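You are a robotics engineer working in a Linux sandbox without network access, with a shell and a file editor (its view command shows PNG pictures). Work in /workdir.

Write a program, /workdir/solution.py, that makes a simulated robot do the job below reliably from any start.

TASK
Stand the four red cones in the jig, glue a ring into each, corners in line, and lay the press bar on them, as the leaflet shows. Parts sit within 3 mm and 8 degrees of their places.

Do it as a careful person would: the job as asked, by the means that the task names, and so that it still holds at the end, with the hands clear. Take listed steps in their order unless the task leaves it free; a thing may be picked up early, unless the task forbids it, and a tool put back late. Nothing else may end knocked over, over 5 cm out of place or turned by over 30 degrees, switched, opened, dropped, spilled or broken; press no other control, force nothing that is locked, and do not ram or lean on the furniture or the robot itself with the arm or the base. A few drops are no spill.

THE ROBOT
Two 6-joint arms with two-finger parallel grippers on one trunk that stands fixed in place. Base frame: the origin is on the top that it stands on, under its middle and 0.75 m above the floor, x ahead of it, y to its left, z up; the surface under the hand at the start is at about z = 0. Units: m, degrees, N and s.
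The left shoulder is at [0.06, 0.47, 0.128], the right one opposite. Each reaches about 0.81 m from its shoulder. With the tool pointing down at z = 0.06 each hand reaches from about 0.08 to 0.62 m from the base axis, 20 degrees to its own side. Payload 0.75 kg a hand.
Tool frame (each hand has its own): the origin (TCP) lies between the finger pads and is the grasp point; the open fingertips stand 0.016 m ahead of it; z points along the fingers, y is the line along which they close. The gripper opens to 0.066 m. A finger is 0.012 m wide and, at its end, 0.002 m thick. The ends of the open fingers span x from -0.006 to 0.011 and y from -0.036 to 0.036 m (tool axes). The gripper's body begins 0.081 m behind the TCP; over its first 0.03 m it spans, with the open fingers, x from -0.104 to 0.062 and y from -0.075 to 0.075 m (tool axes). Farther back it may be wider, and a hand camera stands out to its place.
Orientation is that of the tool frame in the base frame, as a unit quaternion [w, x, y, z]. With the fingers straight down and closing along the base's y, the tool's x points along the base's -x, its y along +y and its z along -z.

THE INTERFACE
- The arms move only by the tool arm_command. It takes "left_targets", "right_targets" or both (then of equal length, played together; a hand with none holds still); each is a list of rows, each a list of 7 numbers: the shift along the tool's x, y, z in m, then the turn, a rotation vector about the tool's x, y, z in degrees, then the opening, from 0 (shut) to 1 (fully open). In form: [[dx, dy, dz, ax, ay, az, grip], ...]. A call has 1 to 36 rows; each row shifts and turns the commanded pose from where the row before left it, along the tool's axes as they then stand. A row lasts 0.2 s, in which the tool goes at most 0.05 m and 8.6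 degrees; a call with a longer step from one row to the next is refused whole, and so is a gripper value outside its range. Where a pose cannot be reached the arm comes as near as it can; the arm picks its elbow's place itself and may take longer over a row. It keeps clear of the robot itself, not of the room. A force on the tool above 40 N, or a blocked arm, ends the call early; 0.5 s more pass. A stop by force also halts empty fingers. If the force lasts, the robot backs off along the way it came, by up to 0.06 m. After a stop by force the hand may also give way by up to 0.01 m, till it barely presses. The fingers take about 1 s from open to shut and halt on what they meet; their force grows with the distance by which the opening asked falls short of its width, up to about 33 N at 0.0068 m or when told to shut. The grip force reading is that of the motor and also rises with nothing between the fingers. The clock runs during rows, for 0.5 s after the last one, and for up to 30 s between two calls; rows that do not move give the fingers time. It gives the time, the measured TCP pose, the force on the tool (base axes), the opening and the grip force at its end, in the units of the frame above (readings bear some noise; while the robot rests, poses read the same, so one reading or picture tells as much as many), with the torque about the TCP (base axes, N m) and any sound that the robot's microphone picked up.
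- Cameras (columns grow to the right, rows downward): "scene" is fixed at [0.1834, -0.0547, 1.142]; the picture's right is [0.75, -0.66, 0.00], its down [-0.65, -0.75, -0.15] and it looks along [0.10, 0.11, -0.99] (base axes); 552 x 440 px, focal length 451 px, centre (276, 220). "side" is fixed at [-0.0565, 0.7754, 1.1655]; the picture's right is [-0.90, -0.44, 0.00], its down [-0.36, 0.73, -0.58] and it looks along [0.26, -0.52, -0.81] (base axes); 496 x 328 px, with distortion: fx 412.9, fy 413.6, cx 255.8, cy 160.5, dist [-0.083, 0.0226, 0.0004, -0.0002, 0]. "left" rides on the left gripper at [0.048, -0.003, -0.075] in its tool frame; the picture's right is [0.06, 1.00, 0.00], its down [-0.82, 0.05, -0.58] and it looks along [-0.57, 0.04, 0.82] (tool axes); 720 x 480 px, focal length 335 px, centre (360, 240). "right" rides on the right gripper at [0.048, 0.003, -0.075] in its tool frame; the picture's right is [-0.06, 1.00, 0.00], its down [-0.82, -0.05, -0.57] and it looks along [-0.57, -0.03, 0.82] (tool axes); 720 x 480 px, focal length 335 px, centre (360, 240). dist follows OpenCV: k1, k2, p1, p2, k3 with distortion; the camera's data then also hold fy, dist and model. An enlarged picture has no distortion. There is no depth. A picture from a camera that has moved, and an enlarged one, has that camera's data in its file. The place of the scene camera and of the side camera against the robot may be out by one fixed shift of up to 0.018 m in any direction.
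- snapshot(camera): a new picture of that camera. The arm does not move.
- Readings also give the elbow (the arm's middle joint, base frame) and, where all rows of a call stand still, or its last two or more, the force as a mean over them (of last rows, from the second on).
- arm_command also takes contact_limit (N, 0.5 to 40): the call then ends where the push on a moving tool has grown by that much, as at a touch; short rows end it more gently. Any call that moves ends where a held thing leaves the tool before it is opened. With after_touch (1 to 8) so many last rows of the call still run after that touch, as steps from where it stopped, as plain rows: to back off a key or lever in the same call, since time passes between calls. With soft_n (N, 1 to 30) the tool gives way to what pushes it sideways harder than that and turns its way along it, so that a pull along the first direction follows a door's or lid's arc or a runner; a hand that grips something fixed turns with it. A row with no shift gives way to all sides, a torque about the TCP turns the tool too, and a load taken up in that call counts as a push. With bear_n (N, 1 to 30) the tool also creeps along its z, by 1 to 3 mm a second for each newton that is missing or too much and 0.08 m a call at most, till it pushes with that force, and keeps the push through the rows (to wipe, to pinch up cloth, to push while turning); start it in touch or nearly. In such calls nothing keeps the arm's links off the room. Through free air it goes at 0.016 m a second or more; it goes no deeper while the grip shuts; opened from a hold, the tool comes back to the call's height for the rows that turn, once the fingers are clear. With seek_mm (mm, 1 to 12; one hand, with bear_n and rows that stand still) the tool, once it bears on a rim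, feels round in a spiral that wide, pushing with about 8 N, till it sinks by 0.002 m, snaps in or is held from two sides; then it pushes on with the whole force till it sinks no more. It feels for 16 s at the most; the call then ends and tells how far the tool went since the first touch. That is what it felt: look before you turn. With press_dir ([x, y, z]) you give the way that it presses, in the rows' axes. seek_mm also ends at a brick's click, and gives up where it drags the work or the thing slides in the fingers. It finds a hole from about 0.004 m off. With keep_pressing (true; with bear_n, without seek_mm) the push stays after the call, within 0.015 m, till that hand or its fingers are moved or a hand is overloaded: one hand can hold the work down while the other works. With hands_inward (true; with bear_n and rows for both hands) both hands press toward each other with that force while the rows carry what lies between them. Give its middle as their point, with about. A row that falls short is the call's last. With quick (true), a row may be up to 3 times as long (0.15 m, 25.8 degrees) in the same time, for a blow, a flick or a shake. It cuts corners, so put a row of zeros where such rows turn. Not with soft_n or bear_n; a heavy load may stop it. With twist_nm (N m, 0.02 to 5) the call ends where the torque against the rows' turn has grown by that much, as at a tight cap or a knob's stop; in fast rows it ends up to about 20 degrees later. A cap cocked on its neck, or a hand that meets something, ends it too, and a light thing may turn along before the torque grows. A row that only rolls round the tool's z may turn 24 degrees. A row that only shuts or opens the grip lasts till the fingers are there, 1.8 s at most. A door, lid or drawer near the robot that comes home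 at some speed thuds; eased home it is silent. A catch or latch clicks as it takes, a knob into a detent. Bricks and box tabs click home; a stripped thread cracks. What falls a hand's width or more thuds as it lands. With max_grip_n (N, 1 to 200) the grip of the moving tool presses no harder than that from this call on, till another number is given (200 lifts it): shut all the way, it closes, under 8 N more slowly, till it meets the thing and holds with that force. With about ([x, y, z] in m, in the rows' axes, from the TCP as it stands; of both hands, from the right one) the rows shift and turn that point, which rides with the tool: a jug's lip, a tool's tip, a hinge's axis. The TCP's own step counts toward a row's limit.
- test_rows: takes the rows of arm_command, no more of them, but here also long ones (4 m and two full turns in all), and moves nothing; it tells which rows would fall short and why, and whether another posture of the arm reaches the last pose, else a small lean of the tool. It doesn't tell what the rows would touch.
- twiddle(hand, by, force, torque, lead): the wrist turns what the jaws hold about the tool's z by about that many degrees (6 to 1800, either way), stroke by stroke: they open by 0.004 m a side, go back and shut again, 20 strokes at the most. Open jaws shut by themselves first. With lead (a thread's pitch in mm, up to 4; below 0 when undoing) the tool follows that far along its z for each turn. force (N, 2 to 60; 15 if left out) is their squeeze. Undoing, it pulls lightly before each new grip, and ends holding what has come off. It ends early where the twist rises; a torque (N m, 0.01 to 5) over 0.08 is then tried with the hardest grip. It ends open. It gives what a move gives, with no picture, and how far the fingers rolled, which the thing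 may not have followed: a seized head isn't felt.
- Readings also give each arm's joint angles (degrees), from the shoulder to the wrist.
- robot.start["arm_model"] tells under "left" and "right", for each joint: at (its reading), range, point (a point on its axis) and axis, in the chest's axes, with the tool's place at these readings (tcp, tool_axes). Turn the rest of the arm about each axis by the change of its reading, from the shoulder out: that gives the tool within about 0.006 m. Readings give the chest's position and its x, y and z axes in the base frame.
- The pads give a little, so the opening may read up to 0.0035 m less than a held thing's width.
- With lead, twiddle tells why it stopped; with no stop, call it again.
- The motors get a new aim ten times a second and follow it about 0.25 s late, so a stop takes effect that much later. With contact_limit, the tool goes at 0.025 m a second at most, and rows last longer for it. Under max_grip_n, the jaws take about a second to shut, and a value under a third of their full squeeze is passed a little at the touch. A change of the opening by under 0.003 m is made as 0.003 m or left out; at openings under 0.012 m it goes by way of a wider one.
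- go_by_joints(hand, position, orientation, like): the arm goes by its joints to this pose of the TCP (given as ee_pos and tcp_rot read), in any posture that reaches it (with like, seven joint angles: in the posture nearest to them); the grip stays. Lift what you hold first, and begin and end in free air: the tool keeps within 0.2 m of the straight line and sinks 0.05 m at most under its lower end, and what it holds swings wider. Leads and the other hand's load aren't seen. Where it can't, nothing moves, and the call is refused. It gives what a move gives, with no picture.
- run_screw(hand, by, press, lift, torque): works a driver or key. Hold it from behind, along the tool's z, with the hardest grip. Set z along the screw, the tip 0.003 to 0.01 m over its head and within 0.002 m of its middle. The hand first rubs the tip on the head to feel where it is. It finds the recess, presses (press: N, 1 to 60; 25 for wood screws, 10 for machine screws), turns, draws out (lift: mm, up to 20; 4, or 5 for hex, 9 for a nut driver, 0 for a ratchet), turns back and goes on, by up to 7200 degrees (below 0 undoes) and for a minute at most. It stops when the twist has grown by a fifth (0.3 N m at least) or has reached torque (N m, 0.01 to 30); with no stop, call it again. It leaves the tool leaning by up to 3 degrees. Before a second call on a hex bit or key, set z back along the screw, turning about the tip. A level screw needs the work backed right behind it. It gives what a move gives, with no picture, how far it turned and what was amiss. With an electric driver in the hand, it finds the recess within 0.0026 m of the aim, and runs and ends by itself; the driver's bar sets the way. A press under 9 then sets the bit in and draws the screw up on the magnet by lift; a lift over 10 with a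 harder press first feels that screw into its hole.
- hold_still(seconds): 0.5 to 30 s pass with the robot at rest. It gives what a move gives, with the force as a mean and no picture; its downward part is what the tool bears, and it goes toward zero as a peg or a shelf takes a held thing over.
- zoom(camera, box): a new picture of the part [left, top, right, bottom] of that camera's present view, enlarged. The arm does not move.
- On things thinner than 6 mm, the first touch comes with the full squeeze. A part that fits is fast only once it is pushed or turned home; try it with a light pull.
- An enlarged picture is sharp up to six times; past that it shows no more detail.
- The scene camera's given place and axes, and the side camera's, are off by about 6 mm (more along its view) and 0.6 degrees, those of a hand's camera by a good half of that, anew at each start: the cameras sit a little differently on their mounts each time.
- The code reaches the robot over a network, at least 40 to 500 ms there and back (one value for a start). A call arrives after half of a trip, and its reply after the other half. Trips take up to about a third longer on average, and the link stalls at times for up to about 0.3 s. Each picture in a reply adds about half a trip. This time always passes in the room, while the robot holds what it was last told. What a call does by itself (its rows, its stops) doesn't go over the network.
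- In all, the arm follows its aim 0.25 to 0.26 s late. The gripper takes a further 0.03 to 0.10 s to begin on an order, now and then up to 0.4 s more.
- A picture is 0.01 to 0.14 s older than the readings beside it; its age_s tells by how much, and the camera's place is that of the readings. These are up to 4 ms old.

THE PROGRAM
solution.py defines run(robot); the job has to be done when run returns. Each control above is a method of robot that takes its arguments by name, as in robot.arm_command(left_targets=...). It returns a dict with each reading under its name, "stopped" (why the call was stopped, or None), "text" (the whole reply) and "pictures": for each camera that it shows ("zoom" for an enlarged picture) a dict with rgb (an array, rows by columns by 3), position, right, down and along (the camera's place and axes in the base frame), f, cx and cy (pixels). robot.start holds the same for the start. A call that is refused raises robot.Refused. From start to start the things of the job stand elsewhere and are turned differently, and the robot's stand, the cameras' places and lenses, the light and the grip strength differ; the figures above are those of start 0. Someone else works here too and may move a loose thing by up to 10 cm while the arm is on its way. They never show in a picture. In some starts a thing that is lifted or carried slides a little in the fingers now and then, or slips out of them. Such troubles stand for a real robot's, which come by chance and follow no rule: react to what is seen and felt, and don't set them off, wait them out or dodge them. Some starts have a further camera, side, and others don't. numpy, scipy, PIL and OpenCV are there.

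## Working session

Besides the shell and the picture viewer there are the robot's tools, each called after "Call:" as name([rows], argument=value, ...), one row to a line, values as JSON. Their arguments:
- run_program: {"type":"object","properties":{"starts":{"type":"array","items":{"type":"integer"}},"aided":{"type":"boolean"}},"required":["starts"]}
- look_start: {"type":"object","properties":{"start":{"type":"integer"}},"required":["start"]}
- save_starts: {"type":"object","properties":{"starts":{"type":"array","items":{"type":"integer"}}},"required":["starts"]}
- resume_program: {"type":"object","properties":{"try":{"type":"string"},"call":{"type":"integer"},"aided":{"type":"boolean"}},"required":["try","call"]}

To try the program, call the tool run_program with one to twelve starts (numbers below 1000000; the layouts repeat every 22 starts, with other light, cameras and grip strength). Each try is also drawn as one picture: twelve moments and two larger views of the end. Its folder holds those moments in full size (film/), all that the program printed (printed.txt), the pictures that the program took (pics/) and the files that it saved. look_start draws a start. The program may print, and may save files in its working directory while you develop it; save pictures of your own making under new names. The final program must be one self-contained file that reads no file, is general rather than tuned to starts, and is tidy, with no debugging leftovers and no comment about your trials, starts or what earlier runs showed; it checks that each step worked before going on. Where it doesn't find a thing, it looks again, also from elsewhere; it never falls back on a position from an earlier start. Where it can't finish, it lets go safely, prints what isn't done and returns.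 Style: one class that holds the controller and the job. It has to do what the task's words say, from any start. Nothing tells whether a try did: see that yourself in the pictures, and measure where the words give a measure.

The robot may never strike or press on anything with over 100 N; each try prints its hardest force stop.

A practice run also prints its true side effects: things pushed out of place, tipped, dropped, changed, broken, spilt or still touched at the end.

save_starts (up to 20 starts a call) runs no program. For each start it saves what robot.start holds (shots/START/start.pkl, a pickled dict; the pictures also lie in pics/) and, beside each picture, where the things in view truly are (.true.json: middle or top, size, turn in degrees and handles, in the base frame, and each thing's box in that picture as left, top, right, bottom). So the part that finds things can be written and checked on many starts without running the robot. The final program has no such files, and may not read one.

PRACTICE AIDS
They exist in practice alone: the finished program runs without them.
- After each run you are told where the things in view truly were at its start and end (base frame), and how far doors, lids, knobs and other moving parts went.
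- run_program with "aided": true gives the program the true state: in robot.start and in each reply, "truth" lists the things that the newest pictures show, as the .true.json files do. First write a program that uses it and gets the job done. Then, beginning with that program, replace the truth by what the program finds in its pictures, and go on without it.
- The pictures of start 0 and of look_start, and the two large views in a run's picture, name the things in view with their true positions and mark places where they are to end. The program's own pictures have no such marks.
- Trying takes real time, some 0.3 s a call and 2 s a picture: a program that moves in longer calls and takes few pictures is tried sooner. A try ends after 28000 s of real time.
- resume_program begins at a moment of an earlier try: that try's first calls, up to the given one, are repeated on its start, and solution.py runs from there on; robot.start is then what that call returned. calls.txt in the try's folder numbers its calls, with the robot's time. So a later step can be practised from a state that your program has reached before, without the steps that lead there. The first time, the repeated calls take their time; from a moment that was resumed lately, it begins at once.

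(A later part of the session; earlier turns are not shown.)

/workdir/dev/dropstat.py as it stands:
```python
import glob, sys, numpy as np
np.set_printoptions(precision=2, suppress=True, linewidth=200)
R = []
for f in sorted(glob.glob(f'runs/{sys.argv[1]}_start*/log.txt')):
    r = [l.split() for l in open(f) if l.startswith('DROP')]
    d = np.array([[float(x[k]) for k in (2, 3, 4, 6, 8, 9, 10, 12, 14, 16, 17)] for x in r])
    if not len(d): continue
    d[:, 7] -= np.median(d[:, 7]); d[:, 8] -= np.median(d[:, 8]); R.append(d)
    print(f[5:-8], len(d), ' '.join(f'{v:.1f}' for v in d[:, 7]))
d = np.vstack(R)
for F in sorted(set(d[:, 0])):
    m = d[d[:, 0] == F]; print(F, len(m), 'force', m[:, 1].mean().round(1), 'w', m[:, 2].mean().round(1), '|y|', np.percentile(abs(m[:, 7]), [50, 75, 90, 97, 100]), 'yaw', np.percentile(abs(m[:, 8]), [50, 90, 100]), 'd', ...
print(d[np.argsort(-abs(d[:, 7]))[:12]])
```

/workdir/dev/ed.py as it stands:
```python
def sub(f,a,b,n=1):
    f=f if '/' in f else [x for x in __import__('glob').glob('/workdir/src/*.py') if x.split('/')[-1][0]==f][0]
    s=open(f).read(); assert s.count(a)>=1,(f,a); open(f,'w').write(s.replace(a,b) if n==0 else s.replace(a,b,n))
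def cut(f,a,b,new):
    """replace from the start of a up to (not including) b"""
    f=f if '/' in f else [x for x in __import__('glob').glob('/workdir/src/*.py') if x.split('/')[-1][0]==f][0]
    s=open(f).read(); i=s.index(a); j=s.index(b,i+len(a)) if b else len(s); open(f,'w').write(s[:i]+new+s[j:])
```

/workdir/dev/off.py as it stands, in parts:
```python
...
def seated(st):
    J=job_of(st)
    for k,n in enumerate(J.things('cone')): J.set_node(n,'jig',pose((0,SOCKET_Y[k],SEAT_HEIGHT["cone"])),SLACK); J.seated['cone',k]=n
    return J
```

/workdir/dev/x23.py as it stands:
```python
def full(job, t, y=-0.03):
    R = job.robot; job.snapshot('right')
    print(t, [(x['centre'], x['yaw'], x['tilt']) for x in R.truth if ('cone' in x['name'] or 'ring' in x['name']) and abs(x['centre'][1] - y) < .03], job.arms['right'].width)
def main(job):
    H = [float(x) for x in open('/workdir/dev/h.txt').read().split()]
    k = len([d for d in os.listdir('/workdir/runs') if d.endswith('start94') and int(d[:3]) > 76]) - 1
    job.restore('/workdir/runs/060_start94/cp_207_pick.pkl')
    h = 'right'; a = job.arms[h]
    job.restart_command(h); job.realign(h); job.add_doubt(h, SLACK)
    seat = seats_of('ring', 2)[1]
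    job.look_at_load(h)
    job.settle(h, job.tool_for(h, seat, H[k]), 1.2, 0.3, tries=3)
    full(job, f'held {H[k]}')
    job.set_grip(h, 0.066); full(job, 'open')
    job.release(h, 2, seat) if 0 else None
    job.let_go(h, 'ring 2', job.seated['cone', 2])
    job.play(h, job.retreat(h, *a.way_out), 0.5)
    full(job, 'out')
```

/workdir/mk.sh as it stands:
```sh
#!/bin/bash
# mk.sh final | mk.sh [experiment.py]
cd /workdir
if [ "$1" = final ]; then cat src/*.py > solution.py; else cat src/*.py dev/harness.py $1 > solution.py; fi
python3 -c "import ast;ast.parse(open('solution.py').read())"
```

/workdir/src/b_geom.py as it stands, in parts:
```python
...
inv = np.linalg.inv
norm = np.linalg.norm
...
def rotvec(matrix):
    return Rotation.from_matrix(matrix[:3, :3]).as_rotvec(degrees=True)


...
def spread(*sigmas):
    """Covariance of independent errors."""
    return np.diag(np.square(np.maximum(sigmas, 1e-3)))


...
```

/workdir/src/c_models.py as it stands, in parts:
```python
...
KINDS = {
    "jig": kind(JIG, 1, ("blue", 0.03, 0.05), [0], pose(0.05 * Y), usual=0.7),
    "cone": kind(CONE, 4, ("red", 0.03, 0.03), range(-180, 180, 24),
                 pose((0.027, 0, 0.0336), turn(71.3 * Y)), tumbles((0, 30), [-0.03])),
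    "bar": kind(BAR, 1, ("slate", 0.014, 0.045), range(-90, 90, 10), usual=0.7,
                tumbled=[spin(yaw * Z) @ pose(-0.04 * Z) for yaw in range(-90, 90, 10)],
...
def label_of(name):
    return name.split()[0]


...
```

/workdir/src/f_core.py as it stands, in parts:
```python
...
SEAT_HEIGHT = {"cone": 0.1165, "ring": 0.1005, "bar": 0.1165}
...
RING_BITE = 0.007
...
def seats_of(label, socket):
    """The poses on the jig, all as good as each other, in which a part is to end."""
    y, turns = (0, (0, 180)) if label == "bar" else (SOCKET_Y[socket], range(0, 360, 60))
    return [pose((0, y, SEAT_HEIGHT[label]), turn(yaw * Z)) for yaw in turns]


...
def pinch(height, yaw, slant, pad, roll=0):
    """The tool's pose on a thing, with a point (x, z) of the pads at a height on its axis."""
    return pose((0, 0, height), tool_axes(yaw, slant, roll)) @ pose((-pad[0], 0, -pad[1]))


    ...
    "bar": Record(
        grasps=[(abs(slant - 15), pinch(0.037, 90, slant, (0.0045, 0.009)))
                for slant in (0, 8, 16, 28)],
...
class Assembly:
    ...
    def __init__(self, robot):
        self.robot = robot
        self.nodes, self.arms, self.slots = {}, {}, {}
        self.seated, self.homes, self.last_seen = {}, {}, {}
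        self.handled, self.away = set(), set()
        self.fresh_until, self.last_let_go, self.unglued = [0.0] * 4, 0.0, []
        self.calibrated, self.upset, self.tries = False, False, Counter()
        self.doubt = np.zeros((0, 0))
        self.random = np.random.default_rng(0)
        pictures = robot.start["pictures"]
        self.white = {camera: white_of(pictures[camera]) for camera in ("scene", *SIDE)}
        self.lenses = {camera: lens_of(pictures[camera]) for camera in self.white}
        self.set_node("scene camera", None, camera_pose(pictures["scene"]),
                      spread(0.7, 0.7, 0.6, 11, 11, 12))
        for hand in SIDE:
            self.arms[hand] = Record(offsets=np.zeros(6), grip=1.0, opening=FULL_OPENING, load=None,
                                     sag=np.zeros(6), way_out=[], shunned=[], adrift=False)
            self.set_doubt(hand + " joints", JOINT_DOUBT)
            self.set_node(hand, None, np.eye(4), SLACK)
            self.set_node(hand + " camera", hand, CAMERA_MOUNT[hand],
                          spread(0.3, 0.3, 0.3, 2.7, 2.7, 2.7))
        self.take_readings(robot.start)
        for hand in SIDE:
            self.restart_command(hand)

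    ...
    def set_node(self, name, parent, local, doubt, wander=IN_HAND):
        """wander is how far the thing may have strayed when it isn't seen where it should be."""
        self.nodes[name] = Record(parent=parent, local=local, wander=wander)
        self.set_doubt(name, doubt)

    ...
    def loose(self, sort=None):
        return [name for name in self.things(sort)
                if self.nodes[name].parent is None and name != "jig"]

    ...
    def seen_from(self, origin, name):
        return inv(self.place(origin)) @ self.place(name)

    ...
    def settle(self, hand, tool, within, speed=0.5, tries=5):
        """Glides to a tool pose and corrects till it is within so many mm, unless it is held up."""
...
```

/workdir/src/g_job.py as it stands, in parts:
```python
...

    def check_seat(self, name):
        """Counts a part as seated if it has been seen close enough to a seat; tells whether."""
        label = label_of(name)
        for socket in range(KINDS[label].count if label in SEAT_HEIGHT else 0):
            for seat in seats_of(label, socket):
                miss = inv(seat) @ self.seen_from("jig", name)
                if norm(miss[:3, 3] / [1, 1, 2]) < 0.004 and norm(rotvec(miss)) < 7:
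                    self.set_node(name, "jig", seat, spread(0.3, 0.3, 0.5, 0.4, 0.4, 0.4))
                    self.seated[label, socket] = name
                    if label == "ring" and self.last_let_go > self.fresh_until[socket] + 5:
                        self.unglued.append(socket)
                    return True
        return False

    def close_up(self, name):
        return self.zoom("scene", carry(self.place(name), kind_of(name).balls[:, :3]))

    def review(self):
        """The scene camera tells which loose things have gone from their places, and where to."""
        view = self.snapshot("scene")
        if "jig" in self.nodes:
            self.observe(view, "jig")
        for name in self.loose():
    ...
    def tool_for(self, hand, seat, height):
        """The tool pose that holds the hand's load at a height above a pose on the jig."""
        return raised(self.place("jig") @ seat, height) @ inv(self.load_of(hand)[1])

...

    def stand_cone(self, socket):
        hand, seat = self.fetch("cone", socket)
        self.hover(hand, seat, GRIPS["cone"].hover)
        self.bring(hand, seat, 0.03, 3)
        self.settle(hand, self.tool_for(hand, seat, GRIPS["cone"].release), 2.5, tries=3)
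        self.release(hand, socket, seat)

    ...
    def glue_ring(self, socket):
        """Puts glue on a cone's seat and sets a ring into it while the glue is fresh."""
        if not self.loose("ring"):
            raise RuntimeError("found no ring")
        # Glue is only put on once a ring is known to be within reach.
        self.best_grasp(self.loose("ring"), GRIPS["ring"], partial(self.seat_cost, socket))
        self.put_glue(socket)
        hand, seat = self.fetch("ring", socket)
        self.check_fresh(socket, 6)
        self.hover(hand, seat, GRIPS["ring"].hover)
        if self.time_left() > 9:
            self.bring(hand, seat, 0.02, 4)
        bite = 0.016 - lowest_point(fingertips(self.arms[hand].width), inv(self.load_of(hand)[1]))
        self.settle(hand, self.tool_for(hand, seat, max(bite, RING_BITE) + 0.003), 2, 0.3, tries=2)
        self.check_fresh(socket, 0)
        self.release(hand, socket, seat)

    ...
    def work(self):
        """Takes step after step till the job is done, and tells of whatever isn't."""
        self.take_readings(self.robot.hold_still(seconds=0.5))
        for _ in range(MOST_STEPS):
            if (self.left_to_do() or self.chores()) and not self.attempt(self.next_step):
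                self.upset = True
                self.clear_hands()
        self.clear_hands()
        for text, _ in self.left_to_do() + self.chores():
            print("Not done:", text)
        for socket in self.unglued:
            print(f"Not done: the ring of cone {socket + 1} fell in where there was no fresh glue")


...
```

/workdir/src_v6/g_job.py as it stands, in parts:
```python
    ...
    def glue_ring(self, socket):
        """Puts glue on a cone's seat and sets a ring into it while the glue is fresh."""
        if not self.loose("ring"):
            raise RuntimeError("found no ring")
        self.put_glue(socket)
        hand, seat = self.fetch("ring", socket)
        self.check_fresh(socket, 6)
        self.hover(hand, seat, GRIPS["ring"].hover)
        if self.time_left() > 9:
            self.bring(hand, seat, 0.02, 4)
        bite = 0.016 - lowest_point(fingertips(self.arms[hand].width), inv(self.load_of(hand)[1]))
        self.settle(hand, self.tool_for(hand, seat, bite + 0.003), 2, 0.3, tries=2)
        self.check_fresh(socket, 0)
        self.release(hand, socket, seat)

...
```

Call:
run_program(starts=[68,93,55,73,66,74])

```text
start 68: the program ran to its end; ended at 431 s after 389 calls; force stops 0; side effects: none; picture: runs/080_start68/film.png
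truly, at the start (base frame, m): red cone middle [0.27, 0.284, 0.018], turned 95.0 degrees; cream ring middle [0.206, -0.421, 0.008], turned 2.0 degrees; red cone middle [0.27, 0.396, 0.018], turned 86.0 degrees; cream ring middle [0.283, -0.504, 0.008], turned 176.0 degrees; red cone middle [0.4, 0.286, 0.018], turned 84.0 degrees; cream ring middle [0.14, -0.294, 0.008], turned -39.0 degrees; red cone middle [0.4, 0.394, 0.018], turned 93.0 degrees; cream ring middle [0.308, -0.352, 0.008], turned -145.0 degrees; press bar middle [0.404, -0.023, 0.024], turned 90.0 degrees; gel glue bottle middle [0.435, -0.333, 0.054], turned -107.0 degrees; brown roof middle [0.323, 0.756, 0.05], turned -60.0 degrees
truly, at the end (base frame, m): red cone middle [0.27, 0.284, 0.018], turned 95.0 degrees; cream ring middle [0.206, -0.421, 0.008], turned 2.0 degrees; red cone middle [0.27, 0.396, 0.018], turned 86.0 degrees; cream ring middle [0.287, -0.499, 0.008], turned 178.0 degrees; red cone middle [0.4, 0.286, 0.018], turned 84.0 degrees; cream ring middle [0.14, -0.294, 0.008], turned -39.0 degrees; red cone middle [0.4, 0.394, 0.018], turned 93.0 degrees; cream ring middle [0.308, -0.352, 0.008], turned -145.0 degrees; press bar middle [0.404, -0.023, 0.024], turned 90.0 degrees; gel glue bottle middle [0.435, -0.333, 0.054], turned -107.0 degrees

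start 93: the program ran to its end; ended at 464 s after 396 calls; force stops 0; side effects: none; picture: runs/080_start93/film.png
truly, at the start (base frame, m): red cone middle [0.27, 0.284, 0.018], turned 95.0 degrees; cream ring middle [0.442, -0.372, 0.008], turned -110.0 degrees; red cone middle [0.27, 0.396, 0.018], turned 86.0 degrees; cream ring middle [0.137, -0.335, 0.008], turned 98.0 degrees; red cone middle [0.4, 0.286, 0.018], turned 84.0 degrees; cream ring middle [0.255, -0.361, 0.008], turned -62.0 degrees; red cone middle [0.4, 0.394, 0.018], turned 93.0 degrees; cream ring middle [0.35, -0.548, 0.008], turned -20.0 degrees; press bar middle [0.421, -0.013, 0.024], turned -90.0 degrees; gel glue bottle middle [0.4, -0.274, 0.054], turned -92.0 degrees
truly, at the end (base frame, m): red cone middle [0.27, 0.284, 0.018], turned 95.0 degrees; cream ring middle [0.442, -0.372, 0.008], turned -110.0 degrees; red cone middle [0.27, 0.396, 0.018], turned 86.0 degrees; cream ring middle [0.137, -0.335, 0.008], turned 98.0 degrees; red cone middle [0.4, 0.286, 0.018], turned 84.0 degrees; cream ring middle [0.255, -0.361, 0.008], turned -62.0 degrees; red cone middle [0.4, 0.394, 0.018], turned 93.0 degrees; cream ring middle [0.343, -0.554, 0.008], turned -6.0 degrees; press bar middle [0.421, -0.013, 0.024], turned -90.0 degrees; gel glue bottle middle [0.4, -0.274, 0.054], turned -92.0 degrees

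start 55: the program ran to its end; ended at 552 s after 406 calls; force stops 0; side effects: none; picture: runs/080_start55/film.png
truly, at the start (base frame, m): red cone middle [0.27, 0.284, 0.018], turned 95.0 degrees; cream ring middle [0.175, 0.004, 0.008], turned -75.0 degrees; red cone middle [0.27, 0.396, 0.018], turned 86.0 degrees; cream ring middle [0.283, -0.444, 0.008], turned 128.0 degrees; red cone middle [0.4, 0.286, 0.018], turned 84.0 degrees; cream ring middle [0.434, -0.365, 0.008], turned 8.0 degrees; red cone middle [0.4, 0.394, 0.018], turned 93.0 degrees; cream ring middle [0.228, -0.336, 0.008], turned 105.0 degrees; press bar middle [0.398, -0.008, 0.024], turned -96.0 degrees; gel glue bottle middle [0.356, -0.274, 0.054], turned -108.0 degrees
truly, at the end (base frame, m): red cone middle [0.27, 0.284, 0.018], turned 95.0 degrees; cream ring middle [0.175, 0.004, 0.008], turned -75.0 degrees; red cone middle [0.27, 0.396, 0.018], turned 86.0 degrees; cream ring middle [0.283, -0.444, 0.008], turned 128.0 degrees; red cone middle [0.4, 0.286, 0.018], turned 84.0 degrees; cream ring middle [0.436, -0.366, 0.008], turned 15.0 degrees; red cone middle [0.4, 0.394, 0.018], turned 93.0 degrees; cream ring middle [0.228, -0.336, 0.008], turned 105.0 degrees; press bar middle [0.398, -0.008, 0.024], turned -96.0 degrees; gel glue bottle middle [0.356, -0.274, 0.054], turned -108.0 degrees; leaflet middle [0.594, 0.008, 0.133], turned -89.0 degrees

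start 73: the program ran to its end; ended at 423 s after 401 calls; force stops 0; side effects: none; picture: runs/080_start73/film.png
truly, at the start (base frame, m): red cone middle [0.22, 0.284, 0.018], turned 95.0 degrees; cream ring middle [0.48, -0.334, 0.008], turned -136.0 degrees; red cone middle [0.22, 0.396, 0.018], turned 86.0 degrees; cream ring middle [0.364, -0.354, 0.008], turned 49.0 degrees; red cone middle [0.35, 0.286, 0.018], turned 84.0 degrees; cream ring middle [0.163, -0.356, 0.008], turned -71.0 degrees; red cone middle [0.35, 0.394, 0.018], turned 93.0 degrees; cream ring middle [0.081, -0.122, 0.008], turned 34.0 degrees; press bar middle [0.347, -0.03, 0.024], turned -87.0 degrees; gel glue bottle middle [0.466, -0.22, 0.054], turned -53.0 degrees; leaflet middle [0.555, 0.04, 0.133], turned -89.0 degrees
truly, at the end (base frame, m): red cone middle [0.22, 0.284, 0.018], turned 95.0 degrees; cream ring middle [0.48, -0.334, 0.008], turned -136.0 degrees; red cone middle [0.22, 0.396, 0.018], turned 86.0 degrees; cream ring middle [0.36, -0.351, 0.008], turned 58.0 degrees; red cone middle [0.35, 0.286, 0.018], turned 84.0 degrees; cream ring middle [0.163, -0.356, 0.008], turned -71.0 degrees; red cone middle [0.35, 0.394, 0.018], turned 93.0 degrees; cream ring middle [0.081, -0.122, 0.008], turned 34.0 degrees; press bar middle [0.347, -0.03, 0.024], turned -87.0 degrees; gel glue bottle middle [0.466, -0.22, 0.054], turned -53.0 degrees; leaflet middle [0.555, 0.04, 0.133], turned -89.0 degrees

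start 66: the program ran to its end; ended at 514 s after 404 calls; force stops 0; side effects: none; picture: runs/080_start66/film.png
truly, at the start (base frame, m): red cone middle [0.27, 0.284, 0.018], turned 95.0 degrees; cream ring middle [0.182, -0.262, 0.008], turned 92.0 degrees; red cone middle [0.27, 0.396, 0.018], turned 86.0 degrees; cream ring middle [0.185, -0.372, 0.008], turned -83.0 degrees; red cone middle [0.4, 0.286, 0.018], turned 84.0 degrees; cream ring middle [0.506, -0.364, 0.008], turned 15.0 degrees; red cone middle [0.4, 0.394, 0.018], turned 93.0 degrees; cream ring middle [0.386, -0.395, 0.008], turned 18.0 degrees; press bar middle [0.405, -0.015, 0.024], turned -93.0 degrees; gel glue bottle middle [0.354, -0.291, 0.054], turned -110.0 degrees
truly, at the end (base frame, m): red cone middle [0.27, 0.284, 0.018], turned 95.0 degrees; cream ring middle [0.182, -0.262, 0.008], turned 92.0 degrees; red cone middle [0.27, 0.396, 0.018], turned 86.0 degrees; cream ring middle [0.185, -0.372, 0.008], turned -83.0 degrees; red cone middle [0.4, 0.286, 0.018], turned 84.0 degrees; cream ring middle [0.506, -0.364, 0.008], turned 15.0 degrees; red cone middle [0.4, 0.394, 0.018], turned 93.0 degrees; cream ring middle [0.383, -0.393, 0.008], turned 24.0 degrees; press bar middle [0.405, -0.015, 0.024], turned -93.0 degrees; gel glue bottle middle [0.354, -0.291, 0.054], turned -110.0 degrees; leaflet middle [0.595, -0.067, 0.133], turned -93.0 degrees

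start 74: the program ran to its end; ended at 451 s after 381 calls; force stops 0; side effects: none; picture: runs/080_start74/film.png
truly, at the start (base frame, m): red cone middle [0.27, 0.284, 0.018], turned 95.0 degrees; cream ring middle [0.05, -0.282, 0.008], turned 156.0 degrees; red cone middle [0.27, 0.396, 0.018], turned 86.0 degrees; cream ring middle [0.186, -0.378, 0.008], turned 74.0 degrees; red cone middle [0.4, 0.286, 0.018], turned 84.0 degrees; cream ring middle [0.083, -0.131, 0.008], turned 151.0 degrees; red cone middle [0.4, 0.394, 0.018], turned 93.0 degrees; cream ring middle [0.522, -0.343, 0.008], turned 0.0 degrees; press bar middle [0.409, -0.02, 0.024], turned -99.0 degrees; gel glue bottle middle [0.364, -0.342, 0.054], turned -78.0 degrees
truly, at the end (base frame, m): red cone middle [0.27, 0.284, 0.018], turned 95.0 degrees; cream ring middle [0.05, -0.282, 0.008], turned 156.0 degrees; red cone middle [0.27, 0.396, 0.018], turned 86.0 degrees; cream ring middle [0.179, -0.381, 0.008], turned 71.0 degrees; red cone middle [0.4, 0.286, 0.018], turned 84.0 degrees; cream ring middle [0.083, -0.131, 0.008], turned 151.0 degrees; red cone middle [0.4, 0.394, 0.018], turned 93.0 degrees; cream ring middle [0.522, -0.343, 0.008], turned 0.0 degrees; press bar middle [0.409, -0.02, 0.024], turned -99.0 degrees; gel glue bottle middle [0.364, -0.342, 0.054], turned -78.0 degrees
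```

```bash
cd /workdir && python3 dev/dropstat.py 080 | grep -v start | head -12; grep -h -e MISSED -e LOST runs/080*/log.txt; grep -B1 -A3 -m2 "grip right 0.066" runs/080_start68/log.txt | cut -c1-150; sed -n 40,62p runs/080_start68/calls.txt
```

```text
0.0 120 force 10.8 w 57.1 |y| [ 0.4   0.9   3.2   5.33 10.05] yaw [0.1 0.5 2.1] d [ 0.91  4.29 10.48]
1.0 120 force 3.0 w 57.1 |y| [ 0.25  0.8   3.12  7.13 10.31] yaw [0.15 0.6  1.9 ] d [ 1.25  4.85 11.61]
2.0 120 force 10.8 w 57.1 |y| [0.41 0.84 1.87 4.14 8.53] yaw [0.1 0.6 5.4] d [1.3  4.15 7.86]
[[  1.     3.    57.1   15.1    4.2    1.4    9.2  -10.31   0.3   -0.4  -11.6 ]
 [  0.    12.6   57.    16.     3.5   -0.1    8.6  -10.05   0.3   -7.    -7.8 ]
 [  1.     3.7   57.1   15.2    4.3   -0.3    9.6    9.29   0.4   -6.4    6.  ]
 [  2.     9.4   57.1   17.6    4.     0.2    8.8   -8.53   1.2    2.    -7.6 ]
 [  1.     2.3   57.1   14.4    4.5   -0.5   11.6   -8.27   0.1   -1.4   -6.9 ]
 [  0.    10.8   57.1   16.6    3.8    0.2    9.1   -8.01  -0.2    2.3   -6.9 ]
 [  1.     3.3   57.1   15.9    4.3   -1.4    9.9    7.84   0.    -2.1    7.2 ]
 [  2.    11.    57.1   13.4    4.5   -2.2    9.5   -6.9   -0.1   -1.3   -4.4 ]
 [  1.     3.2   57.1   14.5    2.1    0.8    8.    -6.6    0.3    4.9   -6.8 ]
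[38 46s] r q [ -8. -11. 142.  -0.  50.  -3.] dq [ 0.  -2.7 -1.4  0.   4.  -0. ] e [ 0.06 -0.45  0.35 -0.15 -0.03  0.16] flip [ 0 -1 -1  0  1  0] mm [-
[39 47s] grip right 0.066 {} 0.066 0.0
[40 47s]  creep [-0.    0.13  0.08  0.35 -0.1   0.21]
[40 47s]  fit right ring 3 sh 0.95 n 166 odd 0 d [ 0.   0.1  0.2 -0.6 -0.7 -0.1] local   
DROP right 0 9.9 57.1 h 16.4 rim 3.1 0.7 7.6 y -0.95 yaw 0.4 d -0.1 -0.7
--
[43 51s] r q [ -8. -11. 142.  -0.  50.  -4.] dq [-0.  -2.7 -1.4  0.   4.  -0. ] e [-0.07 -0.21  0.28 -0.17 -0.09  0.38] flip [ 0 -1 -1  0  1  0] mm [-
[45 54s] grip right 0.066 {} 0.066 0.1
[46 54s]  creep [-0.02  0.01 -0.01  0.05 -0.15 -0.12]
[46 54s]  fit right ring 3 sh 0.93 n 163 odd 0 d [-0.   0.   0.9 -0.1  0.5 -0.1] local   
DROP right 1 3.8 57.1 h 15.7 rim 4.0 -0.4 8.9 y -0.23 yaw 0.3 d -0.3 0.3
40 46.9 s snapshot
41 48.3 s arm_command
42 49.8 s arm_command
43 51.0 s arm_command
44 52.3 s arm_command
45 53.5 s arm_command
46 53.5 s snapshot
47 54.9 s arm_command
48 55.6 s arm_command
49 57.4 s arm_command
50 58.6 s arm_command
51 60.4 s arm_command
52 60.4 s snapshot
53 61.8 s arm_command
54 62.5 s arm_command
55 64.1 s arm_command
56 65.3 s arm_command
57 66.4 s arm_command
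58 66.5 s snapshot
59 67.8 s arm_command
60 68.6 s arm_command
61 70.5 s arm_command
62 71.7 s arm_command
```

```bash
cd /workdir && cat > dev/dropstat2.py <<'EOF'
import glob, sys, numpy as np
np.set_printoptions(precision=2, suppress=True, linewidth=200)
R = []
for f in sorted(sum((glob.glob(f'runs/{n}_start*/log.txt') for n in sys.argv[1:]), [])):
    L = open(f).read().split('\n')
    r = [l.split() for l in L if l.startswith('DROP')]
    sl = float([l for l in L if ' grasp ' in l][-1].split('slant')[1].split()[0])
    d = np.array([[float(x[k]) for k in (2, 3, 4, 6, 8, 9, 10, 12, 14, 16, 17)] + [sl] for x in r])
    d[:, 7] = abs(d[:, 7] - np.median(d[:, 7])); R.append(d)
d = np.vstack(R)
def show(name, col, edges):
    for lo, hi in zip(edges, edges[1:]):
        m = d[(col >= lo) & (col < hi)]
        if len(m): print(name, lo, hi, len(m), 'mean', m[:, 7].mean().round(2), '>1 >3 >5', [(m[:, 7] > t).mean().round(3) for t in (1, 3, 5)])
show('rim z', d[:, 6], [0, 8.5, 9.5, 10.5, 11.5, 12.5, 13.5, 20])
show('rim x', d[:, 4], [-9, 3, 4, 5, 6, 20])
show('rim |y|', abs(d[:, 5]), [0, .3, .6, 1, 9])
show('h', d[:, 3], [0, 14, 15, 16, 17, 30])
show('slant', d[:, 11], [0, 7, 20, 50])
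EOF
python3 dev/dropstat2.py 075 076 080
```

```text
rim z 0 8.5 217 mean 0.82 >1 >3 >5 [np.float64(0.198), np.float64(0.074), np.float64(0.032)]
rim z 8.5 9.5 329 mean 0.93 >1 >3 >5 [np.float64(0.201), np.float64(0.088), np.float64(0.036)]
rim z 9.5 10.5 300 mean 0.9 >1 >3 >5 [np.float64(0.24), np.float64(0.067), np.float64(0.033)]
rim z 10.5 11.5 158 mean 0.89 >1 >3 >5 [np.float64(0.272), np.float64(0.063), np.float64(0.032)]
rim z 11.5 12.5 62 mean 0.96 >1 >3 >5 [np.float64(0.177), np.float64(0.097), np.float64(0.048)]
rim z 12.5 13.5 27 mean 0.97 >1 >3 >5 [np.float64(0.259), np.float64(0.111), np.float64(0.037)]
rim z 13.5 20 19 mean 0.73 >1 >3 >5 [np.float64(0.263), np.float64(0.053), np.float64(0.0)]
rim x -9 3 82 mean 0.73 >1 >3 >5 [np.float64(0.146), np.float64(0.073), np.float64(0.037)]
rim x 3 4 298 mean 0.86 >1 >3 >5 [np.float64(0.218), np.float64(0.074), np.float64(0.03)]
rim x 4 5 499 mean 0.93 >1 >3 >5 [np.float64(0.242), np.float64(0.076), np.float64(0.036)]
rim x 5 6 214 mean 0.89 >1 >3 >5 [np.float64(0.21), np.float64(0.084), np.float64(0.033)]
rim x 6 20 19 mean 1.01 >1 >3 >5 [np.float64(0.211), np.float64(0.053), np.float64(0.053)]
rim |y| 0 0.3 301 mean 0.84 >1 >3 >5 [np.float64(0.213), np.float64(0.063), np.float64(0.027)]
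rim |y| 0.3 0.6 304 mean 0.88 >1 >3 >5 [np.float64(0.217), np.float64(0.076), np.float64(0.036)]
rim |y| 0.6 1 266 mean 0.84 >1 >3 >5 [np.float64(0.214), np.float64(0.075), np.float64(0.03)]
rim |y| 1 9 241 mean 1.04 >1 >3 >5 [np.float64(0.249), np.float64(0.095), np.float64(0.046)]
h 0 14 119 mean 0.6 >1 >3 >5 [np.float64(0.168), np.float64(0.034), np.float64(0.008)]
h 14 15 303 mean 0.94 >1 >3 >5 [np.float64(0.254), np.float64(0.083), np.float64(0.03)]
h 15 16 379 mean 0.95 >1 >3 >5 [np.float64(0.23), np.float64(0.074), np.float64(0.04)]
h 16 17 252 mean 0.9 >1 >3 >5 [np.float64(0.222), np.float64(0.091), np.float64(0.04)]
h 17 30 59 mean 0.83 >1 >3 >5 [np.float64(0.119), np.float64(0.085), np.float64(0.051)]
slant 0 7 858 mean 0.83 >1 >3 >5 [np.float64(0.202), np.float64(0.071), np.float64(0.03)]
slant 7 20 254 mean 1.1 >1 >3 >5 [np.float64(0.291), np.float64(0.094), np.float64(0.047)]
```

```bash
cd /workdir && for s in 88 92; do ./lg 060_start$s 190 | grep -B13 -A1 "missed the bar" | grep -v -e route -e MISS; echo; done; for f in runs/05[5-8]*/log.txt runs/060*/log.txt; do grep "max_grip_n': 200" $f | awk '{print $7}' ; done | sort | uniq -c
```

```text
[302 679s] grip left 0.036 {} 0.0349 0.0
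[303 681s] grip right 0.036 {} 0.0356 0.1
[303 681s] grasp right bar [406.89 -12.22 0.04] head 86 slant 8 on thing 8 at 47 tips 29 cpu 0.2
[304 683s] r q [51. 42. 47. 5. 85. -36.] dq [-3.1 38.7 -46.1 5.6 0.1 0.8] e [-0.24 0.76 -0.99 -0.19 0.62 -0.04] flip [-1 1 0 1 0 0] mm [3.1 -1. -2.2] w 35.6
[305 683s] fit right jig sh 0.70 n 52 odd 1 d [0. 0.2 0. -0.6 -0. 1.4] local 
[305 683s] fit right bar sh 0.76 n 75 odd 1 d [0. 0.1 -0.1 0.2 -1.6 -0.3] local 
[306 687s] r q [51. 43. 52. 5. 78. -36.] dq [0.4 1.1 5.4 0.4 -6.6 -0.3] e [0.02 -0.14 -0.1 0. -0.22 0.31] flip [1 0 1 0 -1 -1] mm [0.6 1.1 2.1] w 35.6
[307 687s] fit right bar sh 0.80 n 90 odd 7 d [0.3 0.2 0.1 -0.4 2.2 -1.4] local 
[308 690s] r q [51. 46. 54. 6. 73. -37.] dq [0.3 2.7 1.7 0.4 -4.1 -0.5] e [-0.16 -0.23 0.58 0.27 -0.39 -0.27] flip [0 0 0 0 0 0] mm [0.1 -1.1 -0.7] w 35.6
[309 690s] fit right bar sh 0.81 n 113 odd 7 d [0.5 0. -0. -0.4 -0.4 0.6] local 
[310 693s] grip right 0 {'max_grip_n': 200} 0.0277 22.3
[310 693s] FORGET bar
[310 693s] !! TROUBLE the fingers missed the bar
[310 693s] == recover []

[296 555s] r q [48. 31. 68. 10. 69. -38.] dq [-11.8 18.2 -15.8 18.1 -28.7 -7.6] e [0.07 -0.13 0.37 -0.35 0.12 -0.07] flip [-1 0 0 0 -1 0] mm [-1. -1.8 -1.2] w 36.1
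[297 555s] fit right jig sh 0.76 n 71 odd 0 d [-0. 0.1 -0.1 0. 0.1 0.6] local 
[297 555s] fit right bar sh 0.88 n 85 odd 3 d [0.3 0.2 0.1 -1.1 1.1 -1.3] local 
[298 558s] r q [48. 35. 68. 11. 64. -39.] dq [0.6 4. 1.2 1. -5.7 -0.5] e [-0.35 0.4 -0.91 -0.1 0.56 -0.33] flip [1 0 1 0 0 0] mm [4. -0.8 0.9] w 36.1
[299 558s] fit right bar sh 0.94 n 112 odd 1 d [0.1 0.1 -0.1 -0.5 0.4 -0.7] local 
[300 560s] r q [49. 38. 69. 11. 59. -39.] dq [0.9 3. 1.1 0.4 -4.2 0.2] e [0.14 -0.28 0.37 -0.11 -0.74 0.38] flip [0 0 0 0 0 1] mm [0. 1.3 1.1] w 36.1
[301 561s] r q [49. 38. 69. 11. 60. -39.] dq [-0.1 0.3 -0.4 0.1 0.8 -0.4] e [0.14 0.08 0.17 -0.07 0.18 0.12] flip [-1 0 -1 0 1 -1] mm [-2. -0.4 -2.] w 36.1
[302 561s] fit right bar sh 0.93 n 134 odd 1 d [0. 0.1 0. -0.2 0.1 0.7] local 
[303 562s] r q [49. 38. 68. 11. 61. -39.] dq [-0.2 -0.1 -0.3 0.1 0. -0.2] e [-0.1 0.14 -0.72 0.23 0.87 -0.25] flip [0 -1 0 0 0 0] mm [0.3 0.3 2.3] w 36.1
[304 562s] r q [49. 38. 69. 11. 59. -39.] dq [0.1 -0.1 0.7 -0.2 -0.9 0.2] e [-0.07 0.2 0.54 -0.12 -0.92 0.23] flip [1 0 1 -1 -1 1] mm [1.1 -0.8 -4.5] w 36.1
[305 564s] grip right 0 {'max_grip_n': 200} 0.0276 32.3
[305 564s] FORGET bar
[305 564s] !! TROUBLE the fingers missed the bar
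[305 564s] == recover []

     53 200}
```

```bash
cd /workdir && python3 - <<'EOF'
exec(open('dev/ed.py').read())
sub('f', 'pinch(0.037, 90', 'pinch(0.0385, 90', 0)
sub('f', "self.fresh_until, self.last_let_go, self.unglued = [0.0] * 4, 0.0, []", "self.fresh_until, self.last_let_go, self.faults = [0.0] * 4, 0.0, []")
cut('g', '    def check_seat(self, name):', '    def close_up', '''    def check_seat(self, name):
        """Counts a part as seated if it has been seen close enough to a seat; tells whether.

        A ring that has met fresh glue stays where it is, even if that is a little askew.
        """
        label, place = label_of(name), self.seen_from("jig", name)
        for socket in range(KINDS[label].count if label in SEAT_HEIGHT else 0):
            glued = label == "ring" and self.last_let_go < self.fresh_until[socket] + 5
            for seat in seats_of(label, socket):
                miss = inv(seat) @ place
                error = max(norm(miss[:3, 3] / [1, 1, 2]) / 0.004, norm(rotvec(miss)) / 7)
                if error < (3 if glued else 1):
                    self.set_node(name, "jig", seat if error < 1 else place,
                                  spread(0.3, 0.3, 0.5, 0.4, 0.4, 0.4))
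                    self.seated[label, socket] = name
                    if error > 1 or label == "ring" and not glued:
                        fault = "sits askew" if glued else "has met no fresh glue"
                        self.faults.append(f"the ring in cone {socket + 1} {fault}")
                    return True
        return False

''')
sub('g', '''        for socket in self.unglued:
            print(f"Not done: the ring of cone {socket + 1} fell in where there was no fresh glue")
''', '''        for fault in self.faults:
            print("Not done:", fault)
''')
sub('g', "self.settle(hand, self.tool_for(hand, seat, max(bite, RING_BITE) + 0.003), 2, 0.3, tries=2)",
    "self.settle(hand, self.tool_for(hand, seat, bite + 0.003), 2, 0.3, tries=2)")
sub('g', '''    def stand_cone(self, socket):
        hand, seat''', '''    def check_empty(self, socket):
        for name in self.loose():
            miss = self.seen_from("jig", name)[:3, 3] - seats_of("ring", socket)[0][:3, 3]
            if norm(miss[:2]) < 0.035 and miss[2] > -0.06:
                raise RuntimeError(f"the {name} is in the way at socket {socket + 1}")

    def stand_cone(self, socket):
        self.check_empty(socket)
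        hand, seat''')
sub('g', '''        if not self.loose("ring"):
            raise RuntimeError("found no ring")
''', '''        self.check_empty(socket)
        if not self.loose("ring"):
            raise RuntimeError("found no ring")
''')
EOF
grep -n "unglued" src/*.py dev/harness.py; sed -n '/def glue_ring/,/def put_back/p' src/g_job.py
```

```text
    def glue_ring(self, socket):
        """Puts glue on a cone's seat and sets a ring into it while the glue is fresh."""
        self.check_empty(socket)
        if not self.loose("ring"):
            raise RuntimeError("found no ring")
        # Glue is only put on once a ring is known to be within reach.
        self.best_grasp(self.loose("ring"), GRIPS["ring"], partial(self.seat_cost, socket))
        self.put_glue(socket)
        hand, seat = self.fetch("ring", socket)
        self.check_fresh(socket, 6)
        self.hover(hand, seat, GRIPS["ring"].hover)
        if self.time_left() > 9:
            self.bring(hand, seat, 0.02, 4)
        bite = 0.016 - lowest_point(fingertips(self.arms[hand].width), inv(self.load_of(hand)[1]))
        self.settle(hand, self.tool_for(hand, seat, bite + 0.003), 2, 0.3, tries=2)
        self.check_fresh(socket, 0)
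        self.release(hand, socket, seat)

    def put_back(self, label, attempt):
```

```bash
cd /workdir && sed -i 's/int(d\[:3\]) > 76/int(d[:3]) > 80/; s/1.2, 0.3, tries=3/1.2, 0.3, tries=1/' dev/x23.py && sed -i "s/    full(job, f'held {H\[k\]}')/    full(job, f'held {H[k]} got {(job.seen_from(\"jig\", \"ring 2\")[2, 3] - .1005):.4f}')/" dev/x23.py && echo 0.006 0.0045 0.003 0.006 > dev/h.txt && ./mk.sh dev/x23.py && cp -r src src_v13
```

```text
(no output)
```

Call:
resume_program(try="060_start94", call=213, aided=true)

```text
start 94: the program ran to its end; ended at 457 s after 8 calls; force stops 0; side effects: none; picture: runs/081_start94/film.png
truly, at the start (base frame, m): red cone middle [0.27, 0.234, 0.018], turned 95.0 degrees; cream ring middle [0.082, -0.274, 0.008], turned -137.0 degrees; red cone middle [0.27, 0.346, 0.018], turned 86.0 degrees; cream ring middle [0.525, -0.454, 0.008], turned 98.0 degrees; red cone middle [0.4, 0.236, 0.018], turned 84.0 degrees; cream ring middle [0.346, -0.396, 0.008], turned 36.0 degrees; red cone middle [0.4, 0.344, 0.018], turned 93.0 degrees; cream ring middle [0.182, -0.186, 0.008], turned -79.0 degrees; press bar middle [0.428, -0.056, 0.024], turned -94.0 degrees; brown roof middle [0.323, 0.706, 0.05], turned -60.0 degrees; gel glue bottle middle [0.538, -0.293, 0.054], turned -105.0 degrees; grey battlement middle [0.228, 0.725, 0.029], turned -90.0 degrees
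truly, at the end (base frame, m): red cone middle [0.283, -0.03, 0.067], turned -30.0 degrees; cream ring middle [0.082, -0.274, 0.008], turned -137.0 degrees; red cone middle [0.283, -0.13, 0.067], turned -30.0 degrees; cream ring middle [0.283, 0.071, 0.109], turned 150.0 degrees; red cone middle [0.283, 0.07, 0.067], turned 90.0 degrees; cream ring middle [0.283, -0.03, 0.109], turned 90.0 degrees; red cone middle [0.283, -0.23, 0.067], turned 31.0 degrees; cream ring middle [0.182, -0.186, 0.008], turned -79.0 degrees; press bar middle [0.428, -0.056, 0.024], turned -94.0 degrees; leaflet middle [0.607, -0.019, 0.133], turned -95.0 degrees; gel glue bottle middle [0.542, -0.292, 0.054], turned -109.0 degrees; brown roof middle [0.323, 0.706, 0.05], turned -60.0 degrees; grey battlement middle [0.228, 0.725, 0.029], turned -90.0 degrees
held 0.006 got 0.0079 [([0.283, -0.03, 0.067], -30.0, 0), ([0.283, -0.03, 0.116], 90.0, 0)] 0.0569
open [([0.283, -0.03, 0.067], -30.0, 1), ([0.283, -0.031, 0.109], 90.0, 1)] 0.0657
out [([0.283, -0.03, 0.067], -30.0, 0), ([0.283, -0.03, 0.109], 90.0, 1)] 0.066
```

Call:
resume_program(try="060_start94", call=213, aided=true)

```text
start 94: the program ran to its end; ended at 457 s after 8 calls; force stops 0; side effects: none; picture: runs/082_start94/film.png
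truly, at the start (base frame, m): red cone middle [0.27, 0.234, 0.018], turned 95.0 degrees; cream ring middle [0.082, -0.274, 0.008], turned -137.0 degrees; red cone middle [0.27, 0.346, 0.018], turned 86.0 degrees; cream ring middle [0.525, -0.454, 0.008], turned 98.0 degrees; red cone middle [0.4, 0.236, 0.018], turned 84.0 degrees; cream ring middle [0.346, -0.396, 0.008], turned 36.0 degrees; red cone middle [0.4, 0.344, 0.018], turned 93.0 degrees; cream ring middle [0.182, -0.186, 0.008], turned -79.0 degrees; press bar middle [0.428, -0.056, 0.024], turned -94.0 degrees; brown roof middle [0.323, 0.706, 0.05], turned -60.0 degrees; gel glue bottle middle [0.538, -0.293, 0.054], turned -105.0 degrees; grey battlement middle [0.228, 0.725, 0.029], turned -90.0 degrees
truly, at the end (base frame, m): red cone middle [0.283, -0.03, 0.067], turned -31.0 degrees; cream ring middle [0.082, -0.274, 0.008], turned -137.0 degrees; red cone middle [0.283, -0.13, 0.067], turned -30.0 degrees; cream ring middle [0.283, 0.071, 0.109], turned 150.0 degrees; red cone middle [0.283, 0.07, 0.067], turned 90.0 degrees; cream ring middle [0.283, -0.03, 0.109], turned 89.0 degrees; red cone middle [0.283, -0.23, 0.067], turned 31.0 degrees; cream ring middle [0.182, -0.186, 0.008], turned -79.0 degrees; press bar middle [0.428, -0.056, 0.024], turned -94.0 degrees; leaflet middle [0.607, -0.019, 0.133], turned -95.0 degrees; gel glue bottle middle [0.542, -0.292, 0.054], turned -109.0 degrees; brown roof middle [0.323, 0.706, 0.05], turned -60.0 degrees; grey battlement middle [0.228, 0.725, 0.029], turned -90.0 degrees
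held 0.0045 got 0.0079 [([0.283, -0.03, 0.067], -30.0, 0), ([0.283, -0.03, 0.116], 90.0, 1)] 0.0569
open [([0.283, -0.03, 0.067], -30.0, 1), ([0.284, -0.03, 0.109], 90.0, 0)] 0.0658
out [([0.283, -0.03, 0.067], -31.0, 0), ([0.283, -0.03, 0.109], 89.0, 1)] 0.066
```

```bash
cd /workdir && cat mk.sh && wc -l src/*.py && grep -n "bite" src/g_job.py
```

```text
#!/bin/bash
# mk.sh final | mk.sh [experiment.py]
cd /workdir
if [ "$1" = final ]; then cat src/*.py > solution.py; else cat src/*.py dev/harness.py $1 > solution.py; fi
python3 -c "import ast;ast.parse(open('solution.py').read())"
    16 src/a_head.py
    78 src/b_geom.py
   183 src/c_models.py
   303 src/d_vision.py
   150 src/e_arm.py
   770 src/f_core.py
   618 src/g_job.py
  2118 total
498:        bite = 0.016 - lowest_point(fingertips(self.arms[hand].width), inv(self.load_of(hand)[1]))
499:        self.settle(hand, self.tool_for(hand, seat, bite + 0.003), 2, 0.3, tries=2)
```

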